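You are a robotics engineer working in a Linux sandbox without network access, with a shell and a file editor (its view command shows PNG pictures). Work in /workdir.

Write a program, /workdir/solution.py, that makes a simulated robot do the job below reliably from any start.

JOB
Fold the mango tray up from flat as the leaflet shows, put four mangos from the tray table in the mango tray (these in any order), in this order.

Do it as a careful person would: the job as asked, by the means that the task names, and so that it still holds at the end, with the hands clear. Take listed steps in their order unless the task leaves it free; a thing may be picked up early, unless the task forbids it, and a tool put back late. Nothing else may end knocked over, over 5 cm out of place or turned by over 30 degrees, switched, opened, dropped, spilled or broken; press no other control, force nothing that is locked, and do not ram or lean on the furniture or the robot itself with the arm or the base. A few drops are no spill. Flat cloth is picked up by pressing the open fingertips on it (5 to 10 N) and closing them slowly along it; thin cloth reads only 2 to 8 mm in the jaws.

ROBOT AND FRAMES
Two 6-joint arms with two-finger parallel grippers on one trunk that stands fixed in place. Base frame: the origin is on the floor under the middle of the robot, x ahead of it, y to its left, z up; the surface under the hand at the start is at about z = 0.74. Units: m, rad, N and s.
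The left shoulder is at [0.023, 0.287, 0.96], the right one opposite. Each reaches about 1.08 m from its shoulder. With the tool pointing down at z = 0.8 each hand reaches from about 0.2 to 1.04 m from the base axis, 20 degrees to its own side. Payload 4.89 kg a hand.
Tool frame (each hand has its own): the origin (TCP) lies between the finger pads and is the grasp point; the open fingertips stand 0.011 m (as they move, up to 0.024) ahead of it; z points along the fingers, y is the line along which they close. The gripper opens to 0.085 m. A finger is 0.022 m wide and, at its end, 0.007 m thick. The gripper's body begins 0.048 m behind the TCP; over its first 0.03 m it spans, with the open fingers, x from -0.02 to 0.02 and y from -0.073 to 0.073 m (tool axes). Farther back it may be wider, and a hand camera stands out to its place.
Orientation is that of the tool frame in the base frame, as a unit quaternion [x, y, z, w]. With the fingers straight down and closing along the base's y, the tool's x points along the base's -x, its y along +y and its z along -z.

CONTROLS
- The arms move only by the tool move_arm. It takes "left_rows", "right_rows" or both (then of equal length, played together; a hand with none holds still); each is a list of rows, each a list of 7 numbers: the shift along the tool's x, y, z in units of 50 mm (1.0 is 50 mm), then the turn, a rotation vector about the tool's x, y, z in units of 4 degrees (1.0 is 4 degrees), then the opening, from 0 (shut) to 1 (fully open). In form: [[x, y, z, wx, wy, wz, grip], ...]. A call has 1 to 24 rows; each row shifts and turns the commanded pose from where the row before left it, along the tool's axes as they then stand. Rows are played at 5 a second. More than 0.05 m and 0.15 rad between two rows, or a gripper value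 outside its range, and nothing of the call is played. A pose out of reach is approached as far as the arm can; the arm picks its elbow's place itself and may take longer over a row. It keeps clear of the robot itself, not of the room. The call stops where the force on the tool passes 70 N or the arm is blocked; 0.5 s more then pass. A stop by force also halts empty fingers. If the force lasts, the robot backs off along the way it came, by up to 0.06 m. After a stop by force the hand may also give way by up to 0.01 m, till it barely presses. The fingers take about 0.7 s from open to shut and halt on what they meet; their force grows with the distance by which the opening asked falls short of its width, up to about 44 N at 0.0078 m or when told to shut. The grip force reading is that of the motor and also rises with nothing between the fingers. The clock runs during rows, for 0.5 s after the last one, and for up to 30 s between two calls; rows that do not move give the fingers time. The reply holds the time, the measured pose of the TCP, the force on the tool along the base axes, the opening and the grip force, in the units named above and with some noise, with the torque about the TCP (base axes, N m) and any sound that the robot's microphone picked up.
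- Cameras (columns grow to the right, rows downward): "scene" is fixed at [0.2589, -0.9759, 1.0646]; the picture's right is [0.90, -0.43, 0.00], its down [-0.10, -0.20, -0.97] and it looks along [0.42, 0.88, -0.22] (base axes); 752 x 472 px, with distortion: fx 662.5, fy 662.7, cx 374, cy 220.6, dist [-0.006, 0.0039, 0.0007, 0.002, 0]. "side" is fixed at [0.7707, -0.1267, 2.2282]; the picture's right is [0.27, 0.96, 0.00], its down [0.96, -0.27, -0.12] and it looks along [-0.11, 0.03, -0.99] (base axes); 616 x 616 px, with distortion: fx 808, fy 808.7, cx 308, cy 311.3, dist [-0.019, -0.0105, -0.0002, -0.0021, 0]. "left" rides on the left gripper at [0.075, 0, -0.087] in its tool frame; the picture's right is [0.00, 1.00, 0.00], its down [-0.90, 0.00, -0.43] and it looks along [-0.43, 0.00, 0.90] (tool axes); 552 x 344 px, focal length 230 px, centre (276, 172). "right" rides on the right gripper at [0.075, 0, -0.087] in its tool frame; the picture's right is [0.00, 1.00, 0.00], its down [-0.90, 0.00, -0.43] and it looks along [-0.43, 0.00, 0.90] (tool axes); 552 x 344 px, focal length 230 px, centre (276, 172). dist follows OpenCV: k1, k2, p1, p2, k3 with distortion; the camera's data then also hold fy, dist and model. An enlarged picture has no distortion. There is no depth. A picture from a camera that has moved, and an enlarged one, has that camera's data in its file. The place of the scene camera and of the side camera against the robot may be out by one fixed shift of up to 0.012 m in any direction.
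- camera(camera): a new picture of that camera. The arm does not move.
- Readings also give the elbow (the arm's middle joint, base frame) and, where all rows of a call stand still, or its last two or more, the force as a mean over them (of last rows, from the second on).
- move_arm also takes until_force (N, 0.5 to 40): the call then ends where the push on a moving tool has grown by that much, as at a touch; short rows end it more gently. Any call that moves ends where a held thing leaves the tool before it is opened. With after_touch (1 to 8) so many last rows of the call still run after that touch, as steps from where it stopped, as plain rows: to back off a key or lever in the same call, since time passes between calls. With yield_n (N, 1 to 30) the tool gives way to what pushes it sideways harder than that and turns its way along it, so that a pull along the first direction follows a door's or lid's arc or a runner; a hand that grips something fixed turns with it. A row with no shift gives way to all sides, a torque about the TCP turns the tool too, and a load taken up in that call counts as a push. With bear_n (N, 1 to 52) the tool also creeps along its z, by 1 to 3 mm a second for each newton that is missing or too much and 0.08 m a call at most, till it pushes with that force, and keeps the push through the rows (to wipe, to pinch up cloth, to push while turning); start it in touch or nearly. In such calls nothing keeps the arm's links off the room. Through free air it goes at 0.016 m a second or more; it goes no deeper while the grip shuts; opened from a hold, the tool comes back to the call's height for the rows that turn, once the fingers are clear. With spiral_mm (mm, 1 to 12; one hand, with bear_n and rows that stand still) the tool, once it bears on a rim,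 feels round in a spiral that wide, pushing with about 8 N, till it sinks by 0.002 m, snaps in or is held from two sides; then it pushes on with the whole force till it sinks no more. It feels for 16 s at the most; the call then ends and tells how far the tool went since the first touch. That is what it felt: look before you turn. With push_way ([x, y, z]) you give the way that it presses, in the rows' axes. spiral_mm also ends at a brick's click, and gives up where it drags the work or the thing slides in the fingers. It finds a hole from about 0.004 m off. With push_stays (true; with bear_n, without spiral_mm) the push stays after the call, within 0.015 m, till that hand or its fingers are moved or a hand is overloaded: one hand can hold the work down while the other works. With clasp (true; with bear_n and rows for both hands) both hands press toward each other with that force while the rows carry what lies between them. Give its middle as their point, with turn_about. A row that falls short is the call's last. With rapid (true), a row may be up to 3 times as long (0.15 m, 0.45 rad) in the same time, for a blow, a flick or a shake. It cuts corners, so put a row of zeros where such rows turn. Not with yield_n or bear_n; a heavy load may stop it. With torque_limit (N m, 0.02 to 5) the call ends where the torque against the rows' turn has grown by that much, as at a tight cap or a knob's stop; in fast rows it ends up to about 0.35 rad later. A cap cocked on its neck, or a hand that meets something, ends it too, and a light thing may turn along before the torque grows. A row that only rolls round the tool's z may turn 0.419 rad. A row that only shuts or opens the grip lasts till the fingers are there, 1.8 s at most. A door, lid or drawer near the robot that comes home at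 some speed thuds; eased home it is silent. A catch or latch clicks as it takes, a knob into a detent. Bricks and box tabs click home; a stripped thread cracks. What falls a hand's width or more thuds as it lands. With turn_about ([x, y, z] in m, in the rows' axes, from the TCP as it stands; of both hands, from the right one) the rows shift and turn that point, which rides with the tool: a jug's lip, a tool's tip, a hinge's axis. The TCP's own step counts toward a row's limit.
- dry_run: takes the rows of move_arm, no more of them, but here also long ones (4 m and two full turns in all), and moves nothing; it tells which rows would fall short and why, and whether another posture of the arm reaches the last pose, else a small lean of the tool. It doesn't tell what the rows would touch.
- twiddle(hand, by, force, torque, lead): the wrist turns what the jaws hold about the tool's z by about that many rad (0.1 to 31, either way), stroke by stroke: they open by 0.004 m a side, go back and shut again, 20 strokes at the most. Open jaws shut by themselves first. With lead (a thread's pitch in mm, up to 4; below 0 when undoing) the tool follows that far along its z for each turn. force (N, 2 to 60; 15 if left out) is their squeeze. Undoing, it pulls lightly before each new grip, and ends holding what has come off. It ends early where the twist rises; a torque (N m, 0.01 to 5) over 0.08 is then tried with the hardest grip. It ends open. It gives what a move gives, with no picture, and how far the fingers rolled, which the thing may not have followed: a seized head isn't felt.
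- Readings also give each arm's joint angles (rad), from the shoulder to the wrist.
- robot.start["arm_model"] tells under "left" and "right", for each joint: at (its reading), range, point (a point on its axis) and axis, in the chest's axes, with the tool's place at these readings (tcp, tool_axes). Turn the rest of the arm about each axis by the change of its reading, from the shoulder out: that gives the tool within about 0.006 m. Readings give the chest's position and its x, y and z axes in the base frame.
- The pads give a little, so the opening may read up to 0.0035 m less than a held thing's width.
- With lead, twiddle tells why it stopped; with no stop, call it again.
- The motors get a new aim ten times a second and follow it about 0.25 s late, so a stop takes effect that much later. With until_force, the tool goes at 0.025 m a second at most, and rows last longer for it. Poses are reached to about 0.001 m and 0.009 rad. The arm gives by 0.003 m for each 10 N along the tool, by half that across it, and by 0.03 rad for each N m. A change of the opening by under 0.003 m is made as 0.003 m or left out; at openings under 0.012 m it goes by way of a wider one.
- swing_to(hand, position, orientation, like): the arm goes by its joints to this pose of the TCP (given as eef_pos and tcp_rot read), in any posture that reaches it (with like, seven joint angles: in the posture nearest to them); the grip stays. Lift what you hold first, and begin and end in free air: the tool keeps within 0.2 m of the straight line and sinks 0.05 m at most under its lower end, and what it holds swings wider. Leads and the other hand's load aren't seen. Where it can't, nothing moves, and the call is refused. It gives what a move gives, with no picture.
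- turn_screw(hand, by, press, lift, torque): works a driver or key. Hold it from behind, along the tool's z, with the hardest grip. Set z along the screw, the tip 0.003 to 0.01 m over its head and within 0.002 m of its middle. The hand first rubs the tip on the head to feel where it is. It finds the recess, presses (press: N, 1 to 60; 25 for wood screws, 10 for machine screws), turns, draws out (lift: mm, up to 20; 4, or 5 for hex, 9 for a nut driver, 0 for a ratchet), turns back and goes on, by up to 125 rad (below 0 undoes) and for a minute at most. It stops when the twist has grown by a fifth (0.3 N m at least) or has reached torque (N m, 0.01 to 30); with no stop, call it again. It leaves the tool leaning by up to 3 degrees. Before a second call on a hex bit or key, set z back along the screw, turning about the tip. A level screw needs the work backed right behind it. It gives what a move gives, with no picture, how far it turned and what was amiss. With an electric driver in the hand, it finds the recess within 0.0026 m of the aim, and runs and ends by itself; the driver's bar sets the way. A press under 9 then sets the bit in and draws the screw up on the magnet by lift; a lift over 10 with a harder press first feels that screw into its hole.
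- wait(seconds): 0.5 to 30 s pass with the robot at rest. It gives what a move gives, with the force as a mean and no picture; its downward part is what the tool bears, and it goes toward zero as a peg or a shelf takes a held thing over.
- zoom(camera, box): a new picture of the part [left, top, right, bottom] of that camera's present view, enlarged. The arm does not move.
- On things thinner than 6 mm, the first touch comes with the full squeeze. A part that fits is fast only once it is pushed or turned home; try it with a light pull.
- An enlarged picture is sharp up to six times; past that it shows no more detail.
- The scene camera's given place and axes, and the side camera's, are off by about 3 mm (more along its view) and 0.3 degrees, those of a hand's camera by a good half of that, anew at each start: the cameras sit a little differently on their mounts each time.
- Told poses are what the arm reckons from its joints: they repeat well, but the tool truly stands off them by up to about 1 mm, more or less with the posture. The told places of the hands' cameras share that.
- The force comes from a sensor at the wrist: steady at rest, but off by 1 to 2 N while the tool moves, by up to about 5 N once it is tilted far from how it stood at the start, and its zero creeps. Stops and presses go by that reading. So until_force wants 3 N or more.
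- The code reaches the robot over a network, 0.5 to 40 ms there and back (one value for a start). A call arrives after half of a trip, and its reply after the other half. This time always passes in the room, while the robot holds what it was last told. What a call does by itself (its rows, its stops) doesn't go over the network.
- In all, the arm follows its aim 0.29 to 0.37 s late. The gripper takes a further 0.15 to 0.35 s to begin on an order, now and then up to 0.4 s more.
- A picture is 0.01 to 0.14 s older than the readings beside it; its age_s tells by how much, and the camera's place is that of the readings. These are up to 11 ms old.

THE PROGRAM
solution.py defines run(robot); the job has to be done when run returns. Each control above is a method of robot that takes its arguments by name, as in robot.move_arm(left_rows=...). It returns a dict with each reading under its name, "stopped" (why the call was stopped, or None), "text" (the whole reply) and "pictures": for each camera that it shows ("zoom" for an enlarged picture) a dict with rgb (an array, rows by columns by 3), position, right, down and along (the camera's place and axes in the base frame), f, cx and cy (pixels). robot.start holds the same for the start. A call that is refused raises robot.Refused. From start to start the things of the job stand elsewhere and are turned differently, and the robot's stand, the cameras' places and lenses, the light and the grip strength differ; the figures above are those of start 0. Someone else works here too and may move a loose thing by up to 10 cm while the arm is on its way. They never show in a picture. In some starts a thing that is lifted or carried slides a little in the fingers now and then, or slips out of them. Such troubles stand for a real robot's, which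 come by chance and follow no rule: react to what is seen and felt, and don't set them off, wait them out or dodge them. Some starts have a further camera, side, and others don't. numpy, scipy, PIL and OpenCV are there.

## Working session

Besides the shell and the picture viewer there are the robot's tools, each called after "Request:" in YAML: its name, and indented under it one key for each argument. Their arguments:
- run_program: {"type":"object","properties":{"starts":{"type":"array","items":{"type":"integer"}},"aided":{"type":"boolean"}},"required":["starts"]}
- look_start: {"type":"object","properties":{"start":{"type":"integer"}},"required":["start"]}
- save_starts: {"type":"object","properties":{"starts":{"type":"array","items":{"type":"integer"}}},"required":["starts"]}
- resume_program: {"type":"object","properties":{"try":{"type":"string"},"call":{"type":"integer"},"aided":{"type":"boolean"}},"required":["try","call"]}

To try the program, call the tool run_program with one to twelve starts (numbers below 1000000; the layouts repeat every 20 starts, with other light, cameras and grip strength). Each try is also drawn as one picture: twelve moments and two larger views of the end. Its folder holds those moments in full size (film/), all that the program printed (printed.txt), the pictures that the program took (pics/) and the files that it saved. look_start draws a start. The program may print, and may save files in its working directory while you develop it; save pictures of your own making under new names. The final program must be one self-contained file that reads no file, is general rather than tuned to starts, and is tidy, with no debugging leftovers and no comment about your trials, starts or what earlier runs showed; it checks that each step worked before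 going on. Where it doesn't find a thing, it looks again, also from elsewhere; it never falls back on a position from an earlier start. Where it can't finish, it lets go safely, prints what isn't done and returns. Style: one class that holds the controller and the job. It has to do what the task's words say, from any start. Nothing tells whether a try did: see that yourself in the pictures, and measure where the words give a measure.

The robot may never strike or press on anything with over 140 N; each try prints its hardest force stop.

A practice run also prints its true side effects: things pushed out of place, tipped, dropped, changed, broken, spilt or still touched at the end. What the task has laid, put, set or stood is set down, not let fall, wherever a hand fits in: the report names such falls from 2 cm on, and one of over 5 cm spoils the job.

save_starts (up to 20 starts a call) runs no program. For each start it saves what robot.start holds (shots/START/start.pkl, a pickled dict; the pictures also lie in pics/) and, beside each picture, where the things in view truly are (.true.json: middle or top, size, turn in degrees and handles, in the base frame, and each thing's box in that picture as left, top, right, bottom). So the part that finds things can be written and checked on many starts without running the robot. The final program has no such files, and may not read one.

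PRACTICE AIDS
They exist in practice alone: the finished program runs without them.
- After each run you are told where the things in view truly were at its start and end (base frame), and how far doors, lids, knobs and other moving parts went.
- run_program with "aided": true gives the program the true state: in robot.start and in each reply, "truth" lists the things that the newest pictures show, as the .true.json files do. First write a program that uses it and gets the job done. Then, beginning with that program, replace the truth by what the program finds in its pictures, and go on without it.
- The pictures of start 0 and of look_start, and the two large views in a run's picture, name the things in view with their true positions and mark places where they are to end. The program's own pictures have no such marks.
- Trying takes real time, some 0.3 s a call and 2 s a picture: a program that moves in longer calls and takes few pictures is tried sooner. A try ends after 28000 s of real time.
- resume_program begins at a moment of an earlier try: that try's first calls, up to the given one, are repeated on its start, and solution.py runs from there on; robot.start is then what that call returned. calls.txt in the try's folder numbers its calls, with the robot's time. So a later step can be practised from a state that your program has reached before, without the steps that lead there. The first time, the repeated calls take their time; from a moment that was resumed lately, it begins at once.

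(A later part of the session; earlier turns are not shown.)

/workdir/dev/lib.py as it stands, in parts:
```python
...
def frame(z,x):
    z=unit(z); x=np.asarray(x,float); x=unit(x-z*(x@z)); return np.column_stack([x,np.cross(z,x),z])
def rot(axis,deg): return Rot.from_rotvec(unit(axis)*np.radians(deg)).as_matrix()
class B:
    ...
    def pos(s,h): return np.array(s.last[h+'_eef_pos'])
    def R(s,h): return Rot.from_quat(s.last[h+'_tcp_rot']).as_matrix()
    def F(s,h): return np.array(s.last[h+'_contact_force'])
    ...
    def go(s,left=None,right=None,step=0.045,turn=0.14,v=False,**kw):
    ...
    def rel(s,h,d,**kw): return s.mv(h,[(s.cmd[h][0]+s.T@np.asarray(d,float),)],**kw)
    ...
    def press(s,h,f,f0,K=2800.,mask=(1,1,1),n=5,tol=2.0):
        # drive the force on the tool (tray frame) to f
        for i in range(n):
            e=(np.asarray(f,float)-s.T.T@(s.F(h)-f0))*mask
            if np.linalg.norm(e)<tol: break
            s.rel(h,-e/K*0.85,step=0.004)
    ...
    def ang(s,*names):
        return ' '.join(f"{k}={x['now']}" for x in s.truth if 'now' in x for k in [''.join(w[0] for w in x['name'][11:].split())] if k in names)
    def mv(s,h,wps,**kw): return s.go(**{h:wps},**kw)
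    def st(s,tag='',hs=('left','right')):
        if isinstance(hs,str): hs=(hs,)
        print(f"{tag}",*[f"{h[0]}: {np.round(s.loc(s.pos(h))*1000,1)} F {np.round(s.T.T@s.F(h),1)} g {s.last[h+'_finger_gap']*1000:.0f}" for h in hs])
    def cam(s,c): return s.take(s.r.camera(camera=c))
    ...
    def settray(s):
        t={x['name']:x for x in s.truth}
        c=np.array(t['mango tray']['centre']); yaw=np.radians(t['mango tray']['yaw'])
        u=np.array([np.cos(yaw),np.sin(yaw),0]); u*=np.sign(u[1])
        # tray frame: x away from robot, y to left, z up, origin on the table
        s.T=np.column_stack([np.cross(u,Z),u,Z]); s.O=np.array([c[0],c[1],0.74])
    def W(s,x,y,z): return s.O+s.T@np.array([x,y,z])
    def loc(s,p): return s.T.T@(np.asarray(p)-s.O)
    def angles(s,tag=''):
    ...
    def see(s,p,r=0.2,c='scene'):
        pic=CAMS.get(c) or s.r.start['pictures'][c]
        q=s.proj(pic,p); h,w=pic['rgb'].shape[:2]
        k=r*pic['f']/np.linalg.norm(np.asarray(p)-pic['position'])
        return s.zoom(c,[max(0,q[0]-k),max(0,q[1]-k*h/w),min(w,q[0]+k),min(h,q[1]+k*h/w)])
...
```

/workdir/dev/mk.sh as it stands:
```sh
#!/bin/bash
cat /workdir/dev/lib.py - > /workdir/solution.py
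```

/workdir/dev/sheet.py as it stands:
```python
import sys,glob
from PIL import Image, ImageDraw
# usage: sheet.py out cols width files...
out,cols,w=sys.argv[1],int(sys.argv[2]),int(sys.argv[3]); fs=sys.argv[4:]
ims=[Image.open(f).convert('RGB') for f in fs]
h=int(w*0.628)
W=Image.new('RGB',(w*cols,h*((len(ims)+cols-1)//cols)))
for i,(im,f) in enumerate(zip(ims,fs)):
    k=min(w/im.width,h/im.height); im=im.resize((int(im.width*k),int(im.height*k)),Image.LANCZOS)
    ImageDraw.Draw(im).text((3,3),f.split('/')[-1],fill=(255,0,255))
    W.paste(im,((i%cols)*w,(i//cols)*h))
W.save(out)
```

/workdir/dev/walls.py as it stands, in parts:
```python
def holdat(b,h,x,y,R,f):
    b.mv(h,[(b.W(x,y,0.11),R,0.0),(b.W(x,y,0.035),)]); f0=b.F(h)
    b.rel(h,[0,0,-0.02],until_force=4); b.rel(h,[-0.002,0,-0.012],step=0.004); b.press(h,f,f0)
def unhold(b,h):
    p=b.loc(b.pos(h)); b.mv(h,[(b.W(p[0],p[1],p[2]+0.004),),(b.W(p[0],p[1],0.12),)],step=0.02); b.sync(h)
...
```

Request:
resume_program:
  try: "013_start0"
  call: 70
  aided: true

```text
start 0: the program ran to its end; ended at 169 s after 36 calls; force stops 0; side effects: shop tray is still touched; picture: runs/014_start0/film.png
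truly, at the start (base frame, m): mango tray middle [0.588, -0.069, 0.741], turned -82.0 degrees; mango middle [0.523, -0.443, 0.765], turned -27.0 degrees; mango tray inside top [0.592, -0.069, 0.743], turned -82.0 degrees; mango middle [0.756, -0.453, 0.765], turned -27.0 degrees; mango middle [0.686, 0.275, 0.765], turned 43.0 degrees; mango middle [0.528, 0.361, 0.765], turned -14.0 degrees; mango tray left outer wall middle [0.563, 0.112, 0.741], turned to 0.0 degrees (shut 90.0, open 0.0); mango tray left wall top middle [0.557, 0.149, 0.741], turned to 0.0 degrees (shut 90.0, open 0.0); mango tray left back ear middle [0.672, 0.124, 0.741], turned to 0.0 degrees (shut 90.0, open 0.0); mango tray left inner wall middle [0.552, 0.186, 0.741], turned to 0.0 degrees (shut 90.0, open 0.0); mango tray right inner wall middle [0.625, -0.325, 0.741], turned to 0.0 degrees (shut 90.0, open 0.0); mango tray right wall top middle [0.619, -0.288, 0.741], turned to 0.0 degrees (shut 90.0, open 0.0); mango tray right outer wall middle [0.614, -0.251, 0.741], turned to 0.0 degrees (shut 90.0, open 0.0); mango tray left front ear middle [0.454, 0.093, 0.741], turned to 0.0 degrees (shut 90.0, open 0.0); mango tray right back ear middle [0.722, -0.232, 0.741], turned to 0.0 degrees (shut 90.0, open 0.0); mango tray right front ear middle [0.505, -0.263, 0.741], turned to 0.0 degrees (shut 90.0, open 0.0)
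truly, at the end (base frame, m): mango tray middle [0.585, -0.07, 0.741], turned -81.0 degrees; mango middle [0.523, -0.443, 0.765], turned -27.0 degrees; mango tray inside top [0.589, -0.069, 0.743], turned -81.0 degrees; mango middle [0.756, -0.453, 0.765], turned -27.0 degrees; mango middle [0.686, 0.275, 0.765], turned 43.0 degrees; mango middle [0.528, 0.361, 0.765], turned -14.0 degrees; mango tray left front ear middle [0.519, 0.063, 0.779], turned to 95.4 degrees (shut 90.0, open 0.0); mango tray back wall middle [0.666, -0.058, 0.776], turned to 82.5 degrees (shut 90.0, open 0.0); mango tray front wall middle [0.506, -0.082, 0.776], turned to 83.2 degrees (shut 90.0, open 0.0); mango tray right outer wall middle [0.613, -0.251, 0.742], turned to 0.0 degrees (shut 90.0, open 0.0); mango tray left outer wall middle [0.558, 0.111, 0.742], turned to 0.1 degrees (shut 90.0, open 0.0); mango tray left wall top middle [0.552, 0.148, 0.742], turned to -0.0 degrees (shut 90.0, open 0.0); mango tray right back ear middle [0.71, -0.227, 0.772], turned to -32.6 degrees (shut 90.0, open 0.0); mango tray right front ear middle [0.512, -0.256, 0.772], turned to -36.7 degrees (shut 90.0, open 0.0); mango tray right wall top middle [0.619, -0.288, 0.742], turned to -0.0 degrees (shut 90.0, open 0.0); mango tray left back ear middle [0.658, 0.117, 0.772], turned to -33.0 degrees (shut 90.0, open 0.0)
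truly, parts that move: mango tray left outer wall turns from 90 (shut) to 0 (open) degrees: 0 at the start, 0 to 0.1 on the way, 0.1 at the end; mango tray left wall top turns from 90 (shut) to 0 (open) degrees: 0 at the start, 0 to 0 on the way, -0 at the end; mango tray left back ear turns from 90 (shut) to 0 (open) degrees: 0 at the start, -42.3 to 0 on the way, -33 at the end; mango tray left inner wall turns from 90 (shut) to 0 (open) degrees: 0 at the start, 0 to 0 on the way, -0 at the end; mango tray right inner wall turns from 90 (shut) to 0 (open) degrees: 0 at the start, 0 to 0 on the way, -0 at the end; mango tray right wall top turns from 90 (shut) to 0 (open) degrees: 0 at the start, 0 to 0 on the way, -0 at the end; mango tray right outer wall turns from 90 (shut) to 0 (open) degrees: 0 at the start, 0 to 0 on the way, 0 at the end; mango tray left front ear turns from 90 (shut) to 0 (open) degrees: 0 at the start, -77.5 to 172 on the way, 95.4 at the end
20 lfe=22.7 fw=87.5 l: [-71.8 196.5  53.5] F [-0.2 -0.4  0.2] g 0
  -> lfe=4.7 fw=87.5
90 lfe=89.4 fw=88.3 l: [-26.4 157.8  53.9] F [ 0.3 -0.   0.8] g 0
  -> lfe=43.9 fw=87.8
135 lfe=132.0 fw=85.0 l: [-32.2 119.5  53.4] F [ 0.4 -0.1  1. ] g 0
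  -> lfe=67.6 fw=84.9
160 lfe=155.2 fw=83.2 l: [-46.9 103.   53.7] F [ 1.1 -0.2  0.4] g 0
  -> lfe=80.3 fw=83.5
175 lfe=169.7 fw=83.2 l: [-58.7  96.5  54.1] F [ 1.1 -0.8  0.4] g 0
  -> lfe=89.7 fw=83.2
185 lfe=172.0 fw=82.9 l: [-64.   93.9  54.7] F [10.5  1.2  0.6] g 0
  -> lfe=95.4 fw=83.2
 bw 82; fw 83; lbe -33(w87); lfe 95(w78); low 0; lwt -0; rbe -33(w81); rfe -37(w84); row 0; rwt -0; tray [-2.  0.  1.] yaw -81.0 tilt 0
```

```bash
cd /workdir
cat >> dev/walls.py <<'EOF'
def ear2(b,h,s,e,a0,a=175,z=0.033,r=0.05):
    X,Y=b.T[:,0],b.T[:,1]; nm=('l' if e>0 else 'r')+('b' if s>0 else 'f')+'e'; w='bw' if s>0 else 'fw'
    def at(a,z=z):
        t=np.radians(a); d=np.cos(t)*e*Y-np.sin(t)*s*X; n=np.sin(t)*e*Y+np.cos(t)*s*X
        return (b.W(s*0.0765,e*0.1448,z+0.0236)+r*d+0.0125*n, frame(-Z,-X),0.0)
    b.mv(h,[at(a0,0.1),at(a0)]+[at(k) for k in list(range(a0,a,12))+[a,a]]+[at(k) for k in range(a,65,-12)]+[at(65),at(65,0.1)])
    b.cam('side'); print(b.ang(nm,w))
ENDS={1:('low','lwt','liw','lfe','lbe','fw','bw'),-1:('row','rwt','riw','rfe','rbe','fw','bw')}
def liftflap(b,h,o,e):
    b.settray(); X,Y=b.T[:,0],b.T[:,1]; Rd=frame(-Z,-X); R=frame(-Z,e*Y)
    b.go(**{h:[(b.W(0,e*0.31,0.13),R,0.0)],o:[(b.W(0,-e*0.04,0.13),rot(X,e*10)@Rd,0.0)]})
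    b.mv(h,[(b.W(0,e*0.31,0.035),)]); f0=b.F(h)
    b.rel(h,[0,0,-0.02],until_force=3); z0=b.loc(b.pos(h))[2]-0.0003
    holdat(b,o,0,-e*0.04,rot(X,e*10)@Rd,[0,-e*5,40])
    b.mv(h,[(b.W(0,e*0.299,z0),)],step=0.003); b.st('edge',h)
    b.press(h,[0,e*15,2],f0,mask=(0,1,1),n=6); b.st('preload',h)
    c=b.loc(b.cmd[h][0]); p=b.loc(b.pos(h))
    L=0.069-abs(c[1]-p[1]); y0=abs(p[1])-0.069
    arc=lambda a,L:(b.W(0,e*(y0+L*np.cos(np.radians(a))),z0+L*np.sin(np.radians(a))),)
    for k in range(0,80,16):
        b.mv(h,[arc(a,L) for a in range(k+4,k+17,4)]); b.see(b.W(0,e*0.22,0.04),0.15); b.st(b.ang(*ENDS[e][:3]),h)
    b.mv(h,[arc(80,0.075),arc(80,0.1)]); b.see(b.W(0,e*0.22,0.04),0.15); b.angles()
EOF
(cat dev/walls.py; cat <<'EOF'
def run(robot):
    b=B(robot); b.settray(); X,Y=b.T[:,0],b.T[:,1]
    Rd=frame(-Z,-X)
    b.mv('left',[(b.W(0,0.2,0.13),)])
    holdat(b,'right',0,-0.07,rot(X,15)@Rd,[0,0,35])
    ear2(b,'left',-1,1,-55); ear2(b,'left',1,1,-55)
    unhold(b,'right'); b.mv('right',[(b.W(0,-0.2,0.13),Rd)])
    holdat(b,'left',0,0.07,rot(X,-15)@Rd,[0,0,35])
    ear2(b,'right',-1,-1,-55); ear2(b,'right',1,-1,-55)
    unhold(b,'left'); b.see(b.W(0,0,0.03),0.25); b.angles()
    liftflap(b,'left','right',1)
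EOF
) | dev/mk.sh
```

```text
(no output)
```

Request:
resume_program:
  try: "013_start0"
  call: 70
  aided: true

```text
start 0: the program ran to its end; ended at 200 s after 54 calls; force stops 0; side effects: shop tray is still touched; picture: runs/015_start0/film.png
truly, at the start (base frame, m): mango tray middle [0.588, -0.069, 0.741], turned -82.0 degrees; mango middle [0.523, -0.443, 0.765], turned -27.0 degrees; mango tray inside top [0.592, -0.069, 0.743], turned -82.0 degrees; mango middle [0.756, -0.453, 0.765], turned -27.0 degrees; mango middle [0.686, 0.275, 0.765], turned 43.0 degrees; mango middle [0.528, 0.361, 0.765], turned -14.0 degrees; mango tray left outer wall middle [0.563, 0.112, 0.741], turned to 0.0 degrees (shut 90.0, open 0.0); mango tray left wall top middle [0.557, 0.149, 0.741], turned to 0.0 degrees (shut 90.0, open 0.0); mango tray left back ear middle [0.672, 0.124, 0.741], turned to 0.0 degrees (shut 90.0, open 0.0); mango tray left inner wall middle [0.552, 0.186, 0.741], turned to 0.0 degrees (shut 90.0, open 0.0); mango tray right inner wall middle [0.625, -0.325, 0.741], turned to 0.0 degrees (shut 90.0, open 0.0); mango tray right wall top middle [0.619, -0.288, 0.741], turned to 0.0 degrees (shut 90.0, open 0.0); mango tray right outer wall middle [0.614, -0.251, 0.741], turned to 0.0 degrees (shut 90.0, open 0.0); mango tray left front ear middle [0.454, 0.093, 0.741], turned to 0.0 degrees (shut 90.0, open 0.0); mango tray right back ear middle [0.722, -0.232, 0.741], turned to 0.0 degrees (shut 90.0, open 0.0); mango tray right front ear middle [0.505, -0.263, 0.741], turned to 0.0 degrees (shut 90.0, open 0.0)
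truly, at the end (base frame, m): mango tray middle [0.586, -0.07, 0.741], turned -82.0 degrees; mango middle [0.523, -0.443, 0.765], turned -27.0 degrees; mango tray inside top [0.59, -0.069, 0.743], turned -82.0 degrees; mango middle [0.756, -0.453, 0.765], turned -27.0 degrees; mango middle [0.686, 0.275, 0.765], turned 43.0 degrees; mango middle [0.528, 0.361, 0.765], turned -14.0 degrees; mango tray front wall middle [0.505, -0.081, 0.776], turned to 80.2 degrees (shut 90.0, open 0.0); mango tray back wall middle [0.673, -0.058, 0.774], turned to 71.9 degrees (shut 90.0, open 0.0); mango tray left inner wall middle [0.552, 0.179, 0.762], turned to 36.6 degrees (shut 90.0, open 0.0); mango tray right front ear middle [0.56, -0.222, 0.78], turned to 86.0 degrees (shut 90.0, open 0.0); mango tray right back ear middle [0.66, -0.209, 0.784], turned to 84.0 degrees (shut 90.0, open 0.0); mango tray left wall top middle [0.556, 0.149, 0.742], turned to 0.3 degrees (shut 90.0, open 0.0); mango tray left outer wall middle [0.561, 0.111, 0.742], turned to 0.0 degrees (shut 90.0, open 0.0); mango tray left front ear middle [0.519, 0.069, 0.78], turned to 86.3 degrees (shut 90.0, open 0.0); mango tray left back ear middle [0.619, 0.083, 0.784], turned to 86.7 degrees (shut 90.0, open 0.0); mango tray right outer wall middle [0.612, -0.251, 0.742], turned to 0.0 degrees (shut 90.0, open 0.0)
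truly, parts that move: mango tray left outer wall turns from 90 (shut) to 0 (open) degrees: 0 at the start, -0.1 to 0 on the way, 0 at the end; mango tray left wall top turns from 90 (shut) to 0 (open) degrees: 0 at the start, 0 to 13.7 on the way, 0.3 at the end; mango tray left back ear turns from 90 (shut) to 0 (open) degrees: 0 at the start, -32.9 to 146.2 on the way, 86.7 at the end; mango tray left inner wall turns from 90 (shut) to 0 (open) degrees: 0 at the start, 0 to 77.8 on the way, 36.6 at the end; mango tray right inner wall turns from 90 (shut) to 0 (open) degrees: 0 at the start, 0 to 0 on the way, -0 at the end; mango tray right wall top turns from 90 (shut) to 0 (open) degrees: 0 at the start, 0 to 0 on the way, -0 at the end; mango tray right outer wall turns from 90 (shut) to 0 (open) degrees: 0 at the start, 0 to 0 on the way, 0 at the end; mango tray left front ear turns from 90 (shut) to 0 (open) degrees: 0 at the start, -37.1 to 157.7 on the way, 86.3 at the end
lfe=86.4 fw=83.2
lbe=86.8 bw=82.5
rfe=86.0 fw=80.2
rbe=84.1 bw=71.9
 bw 72; fw 80; lbe 87(w72); lfe 86(w80); low 0; rbe 84(w73); rfe 86(w79); riw -0; row 0; rwt -0; tray [-1.  0.  1.] yaw -82.0 tilt 0
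edge l: [ -0.8 302.   23.5] F [-1.8  9.4  1.5] g 0
preload l: [ -0.8 301.9  23.6] F [-1.  13.8  3.5] g 0
liw=7.2 lwt=6.9 low=-0.0 l: [ -0.7 299.8  41. ] F [-1.4 13.4  2.2] g 0
liw=17.0 lwt=13.7 low=-0.0 l: [ -0.7 292.2  59.5] F [-1.4 16.7  6.6] g 0
liw=38.8 lwt=9.9 low=-0.1 l: [ -0.6 279.7  74.9] F [-3.6 13.6 11.9] g 0
liw=58.3 lwt=7.5 low=-0.1 l: [ -0.8 263.3  86. ] F [-2.2  7.6 12.3] g 0
liw=77.8 lwt=4.9 low=-0.1 l: [ -0.4 244.7  91.2] F [-4.5  2.7 12.9] g 0
 bw 72; fw 80; lbe 87(w71); lfe 86(w82); liw 37; low 0; lwt 0; rbe 84(w71); rfe 86(w81); row 0; tray [0. 0. 1.] yaw -82.0 tilt 0
```

```bash
cd /workdir; d=$(ls -d runs/* | tail -1); python3 dev/sheet.py pics/s.png 3 500 $(ls $d/pics/*zoom.png); tail -2 $d/calls.txt
```

```text
123 200.3 s move_arm
124 200.3 s zoom
```

View /workdir/pics/s.png

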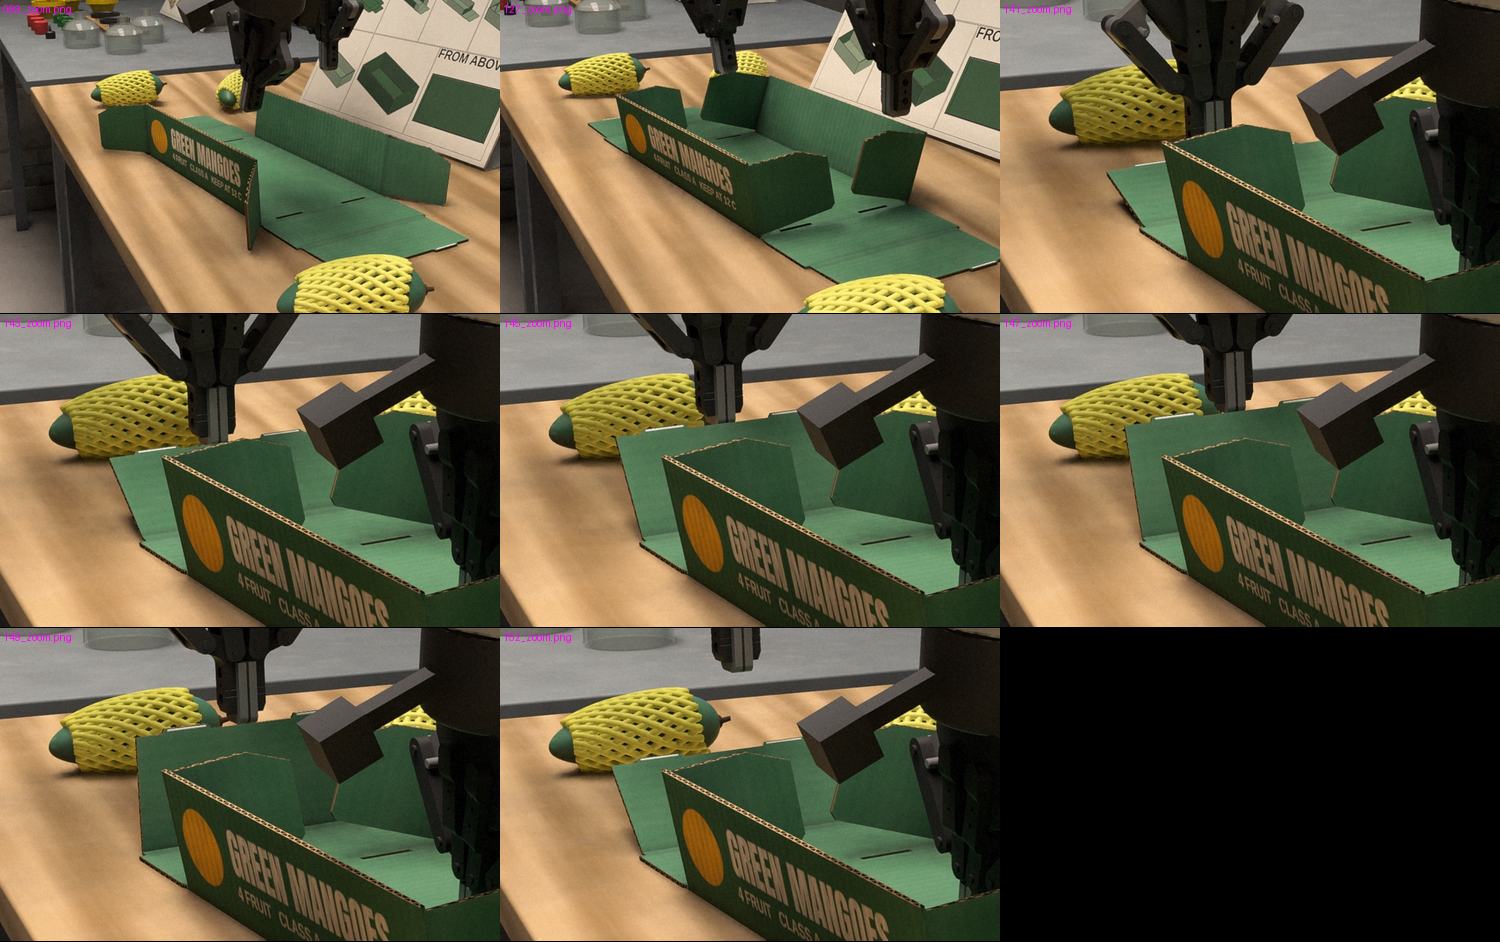

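```bash
cd /workdir; cat >> dev/walls.py <<'EOF'
def tipz(g): return np.interp(g,[0,0.0208,0.0429,0.064,0.075,0.085],[0.0236,0.0239,0.022,0.0179,0.0148,0.0109])
def raiseflap(b,h,e,look=True):
    X,Y=b.T[:,0],b.T[:,1]; R=frame(-Z,e*Y)
    P=lambda y,z:(b.W(0,e*(y+0.011),z+0.0236),R,0.0)
    tip=lambda a:P(0.1474+0.137*np.cos(np.radians(a+17.4)),0.137*np.sin(np.radians(a+17.4))-0.017)
    top=lambda a:P(0.145+0.05*np.cos(np.radians(a)),0.075+0.05*np.sin(np.radians(a)))
    b.mv(h,[P(0.29,0.1),P(0.29,0.024)])
    for wp in ([tip(a) for a in range(0,26,5)],[tip(a) for a in range(30,51,5)],[P(0.17,0.118),top(90)],[top(a) for a in range(100,131,10)],[top(a) for a in range(140,171,10)]):
        b.mv(h,wp,step=0.012)
        if look: b.see(b.W(0,e*0.15,0.06),0.15); b.st(b.ang(*ENDS[e]),h)
    b.mv(h,[top(a) for a in range(160,89,-10)]+[P(0.2,0.125),P(0.2,0.15)],step=0.012); b.see(b.W(0,e*0.15,0.06),0.15); b.angles()
def jaws(b,e,I,O):
    # inner fingertip edges I and O in (y,z) -> pose with camera toward the robot
    X,Y=b.T[:,0],b.T[:,1]
    pi,po=b.W(0,e*I[0],I[1]),b.W(0,e*O[0],O[1]); g=np.linalg.norm(po-pi); u=(po-pi)/g*e
    z=np.cross(-X,u)
    return ((pi+po)/2-z*tipz(g),frame(z,-X),min(1,g/0.085))
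def rollover(b,h,e):
    top=lambda a,r=0.05:(0.141+r*np.cos(np.radians(a)),0.073+r*np.sin(np.radians(a)))
    def lean(I,a,g): return jaws(b,e,I,(I[0]+g*np.cos(np.radians(a)),I[1]-g*np.sin(np.radians(a))))
    b.mv(h,[lean((0.205,0.17),25,0.07),lean((0.205,0.11),25,0.07)])
    steps=[[lean((0.17,0.115),25,0.07),lean(top(90),28,0.07),lean(top(110),30,0.07),lean(top(130),32,0.07)],[lean(top(145),34,0.07),lean(top(160),34,0.07)],
           [jaws(b,e,top(170),(0.150,0.045))],[jaws(b,e,top(185),(0.149,0.042))],[jaws(b,e,top(200),(0.149,0.04))],[jaws(b,e,top(215,0.048),(0.149,0.036))],
           [jaws(b,e,top(230,0.046),(0.149,0.033))],[jaws(b,e,top(245,0.044),(0.149,0.032))],[jaws(b,e,(0.136,0.032),(0.149,0.032))],[jaws(b,e,(0.1435,0.032),(0.1437,0.032))]]
    for wp in steps:
        r=b.mv(h,wp+[(None,)]*2,step=0.012); b.see(b.W(0,e*0.15,0.06),0.15); b.st(b.ang(*ENDS[e]),h)
        for l in r['text'].split('\n'):
            if 'sound' in l or 'click' in l or 'hear' in l: print(l,[k for k in r if 'sound' in k])
    b.mv(h,[(None,None,0.4)]+[(None,)]*3); b.rel(h,[0,0,0.07]); b.see(b.W(0,e*0.15,0.06),0.15); b.angles()
EOF
(cat dev/walls.py; cat <<'EOF'
def run(robot):
    b=B(robot); b.settray(); X,Y=b.T[:,0],b.T[:,1]
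    b.cmd['right']=(b.pos('right')-0.014*Z,b.R('right'))
    raiseflap(b,'left',1)
    rollover(b,'left',1)
EOF
) | dev/mk.sh
```

```text
(no output)
```

Request:
resume_program:
  try: "015_start0"
  call: 124
  aided: true

```text
start 0: the program ran to its end; ended at 238 s after 40 calls; force stops 0; side effects: shop tray is still touched; picture: runs/016_start0/film.png
truly, at the start (base frame, m): mango tray middle [0.588, -0.069, 0.741], turned -82.0 degrees; mango middle [0.523, -0.443, 0.765], turned -27.0 degrees; mango tray inside top [0.592, -0.069, 0.743], turned -82.0 degrees; mango middle [0.756, -0.453, 0.765], turned -27.0 degrees; mango middle [0.686, 0.275, 0.765], turned 43.0 degrees; mango middle [0.528, 0.361, 0.765], turned -14.0 degrees; mango tray left outer wall middle [0.563, 0.112, 0.741], turned to 0.0 degrees (shut 90.0, open 0.0); mango tray left wall top middle [0.557, 0.149, 0.741], turned to 0.0 degrees (shut 90.0, open 0.0); mango tray left back ear middle [0.672, 0.124, 0.741], turned to 0.0 degrees (shut 90.0, open 0.0); mango tray left inner wall middle [0.552, 0.186, 0.741], turned to 0.0 degrees (shut 90.0, open 0.0); mango tray right inner wall middle [0.625, -0.325, 0.741], turned to 0.0 degrees (shut 90.0, open 0.0); mango tray right wall top middle [0.619, -0.288, 0.741], turned to 0.0 degrees (shut 90.0, open 0.0); mango tray right outer wall middle [0.614, -0.251, 0.741], turned to 0.0 degrees (shut 90.0, open 0.0); mango tray left front ear middle [0.454, 0.093, 0.741], turned to 0.0 degrees (shut 90.0, open 0.0); mango tray right back ear middle [0.722, -0.232, 0.741], turned to 0.0 degrees (shut 90.0, open 0.0); mango tray right front ear middle [0.505, -0.263, 0.741], turned to 0.0 degrees (shut 90.0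, open 0.0)
truly, at the end (base frame, m): mango tray middle [0.586, -0.069, 0.741], turned -82.0 degrees; mango middle [0.523, -0.443, 0.765], turned -27.0 degrees; mango tray inside top [0.59, -0.069, 0.743], turned -82.0 degrees; mango middle [0.756, -0.453, 0.765], turned -27.0 degrees; mango middle [0.686, 0.275, 0.765], turned 43.0 degrees; mango middle [0.528, 0.361, 0.765], turned -14.0 degrees; mango tray front wall middle [0.505, -0.081, 0.776], turned to 80.2 degrees (shut 90.0, open 0.0); mango tray back wall middle [0.673, -0.057, 0.774], turned to 71.9 degrees (shut 90.0, open 0.0); mango tray left back ear middle [0.619, 0.085, 0.784], turned to 84.6 degrees (shut 90.0, open 0.0); mango tray left front ear middle [0.518, 0.07, 0.78], turned to 85.0 degrees (shut 90.0, open 0.0); mango tray right front ear middle [0.56, -0.222, 0.78], turned to 85.9 degrees (shut 90.0, open 0.0); mango tray right back ear middle [0.66, -0.209, 0.784], turned to 84.0 degrees (shut 90.0, open 0.0); mango tray left outer wall middle [0.561, 0.112, 0.742], turned to 0.0 degrees (shut 90.0, open 0.0); mango tray right outer wall middle [0.612, -0.251, 0.742], turned to 0.0 degrees (shut 90.0, open 0.0); mango tray left wall top middle [0.556, 0.149, 0.742], turned to 0.2 degrees (shut 90.0, open 0.0); mango tray left inner wall middle [0.551, 0.18, 0.762], turned to 36.6 degrees (shut 90.0, open 0.0)
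truly, parts that move: mango tray left outer wall turns from 90 (shut) to 0 (open) degrees: 0 at the start, -0.1 to 8.8 on the way, 0 at the end; mango tray left wall top turns from 90 (shut) to 0 (open) degrees: 0 at the start, 0 to 13.7 on the way, 0.2 at the end; mango tray left back ear turns from 90 (shut) to 0 (open) degrees: 0 at the start, -32.9 to 146.2 on the way, 84.6 at the end; mango tray left inner wall turns from 90 (shut) to 0 (open) degrees: 0 at the start, 0 to 77.8 on the way, 36.6 at the end; mango tray right inner wall turns from 90 (shut) to 0 (open) degrees: 0 at the start, 0 to 0 on the way, -0 at the end; mango tray right wall top turns from 90 (shut) to 0 (open) degrees: 0 at the start, 0 to 0 on the way, -0 at the end; mango tray right outer wall turns from 90 (shut) to 0 (open) degrees: 0 at the start, 0 to 0 on the way, 0 at the end; mango tray left front ear turns from 90 (shut) to 0 (open) degrees: 0 at the start, -37.1 to 157.7 on the way, 85 at the end
liw=55.4 fw=80.2 lwt=5.6 bw=71.9 low=8.8 lfe=86.3 lbe=86.7 l: [  0.1 258.8  99.1] F [-0.8  0.7 -0.4] g 0
fw=80.2 bw=71.9 liw=36.6 lfe=86.3 lbe=86.7 lwt=0.2 low=0.0 l: [ -0.2 211.  133.3] F [-0.8 -0.8  0. ] g 0
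fw=80.2 bw=71.9 lbe=86.7 lfe=86.3 low=0.0 liw=36.6 lwt=0.2 l: [ -0.1 155.9 148.6] F [ 0.1 -0.   0.9] g 0
fw=80.2 bw=71.9 lbe=86.7 lfe=86.3 low=0.0 lwt=0.2 liw=36.6 l: [  0.3 123.5 137.1] F [-0.6 -0.3  0.6] g 0
fw=80.2 lfe=86.3 lbe=86.7 bw=71.9 low=0.0 lwt=0.2 liw=36.6 l: [  0.2 106.4 107.5] F [-0.4 -0.2  0.6] g 0
 bw 72; fw 80; lbe 87(w71); lfe 86(w82); liw 37; low 0; lwt 0; rbe 84(w71); rfe 86(w81); row 0; tray [0. 0. 1.] yaw -82.0 tilt 0
lfe=86.3 lbe=86.7 fw=80.2 bw=71.9 low=0.0 lwt=0.2 liw=36.6 l: [ -0.1 146.6 106.9] F [-0.8 -1.   3.8] g 70
lfe=86.3 lbe=86.7 fw=80.2 bw=71.9 low=0.0 lwt=0.2 liw=36.6 l: [ -0.  131.9  84.4] F [-0.8 -1.9  4.1] g 70
lfe=86.4 lbe=86.7 fw=80.3 low=0.0 bw=71.9 lwt=0.2 liw=36.6 l: [  0.  128.8  77.7] F [-1.9 -1.4  3.8] g 70
lfe=85.9 lbe=86.7 low=0.0 fw=80.3 bw=71.9 lwt=0.2 liw=36.6 l: [  0.6 127.4  72.3] F [ 0.3 -0.9  3.8] g 64
lfe=86.0 lbe=86.7 low=0.0 fw=80.8 bw=71.9 lwt=0.2 liw=36.6 l: [  0.7 126.2  67.7] F [ 2.9 -1.1  3.5] g 58
lfe=87.0 lbe=86.4 low=0.0 fw=82.2 bw=71.9 lwt=0.2 liw=36.6 l: [  1.4 129.5  63.6] F [ 5.6 -0.4  5.6] g 49
lfe=91.9 lbe=91.3 low=0.0 fw=82.0 bw=71.8 lwt=0.2 liw=36.6 l: [  1.4 132.5  60.5] F [ 5.8 -0.9  5.9] g 39
lfe=94.8 lbe=94.1 low=0.0 fw=82.2 bw=72.0 lwt=0.2 liw=36.6 l: [  1.6 135.8  58.4] F [ 4.7 -0.4  5.2] g 28
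lfe=96.2 lbe=95.4 low=0.0 fw=82.2 bw=71.9 lwt=0.2 liw=36.6 l: [  1.4 140.9  58.5] F [ 3.9 -1.2  3.9] g 14
lfe=92.0 lbe=91.5 low=0.0 fw=80.8 bw=72.3 lwt=0.2 liw=36.6 l: [  1.2 142.   60.7] F [ 2.7 -1.1 10.5] g 0
 bw 72; fw 80; lbe 85(w71); lfe 85(w80); liw 37; low 0; lwt 0; rbe 84(w71); rfe 86(w81); row 0; tray [0. 1. 1.] yaw -82.0 tilt 0
```

```bash
cd /workdir; d=$(ls -d runs/* | tail -1); python3 dev/sheet.py pics/s.png 4 450 $(ls $d/pics/*zoom.png | tail -17 | head -16); tail -1 $d/calls.txt
```

```text
164 238.1 s zoom
```

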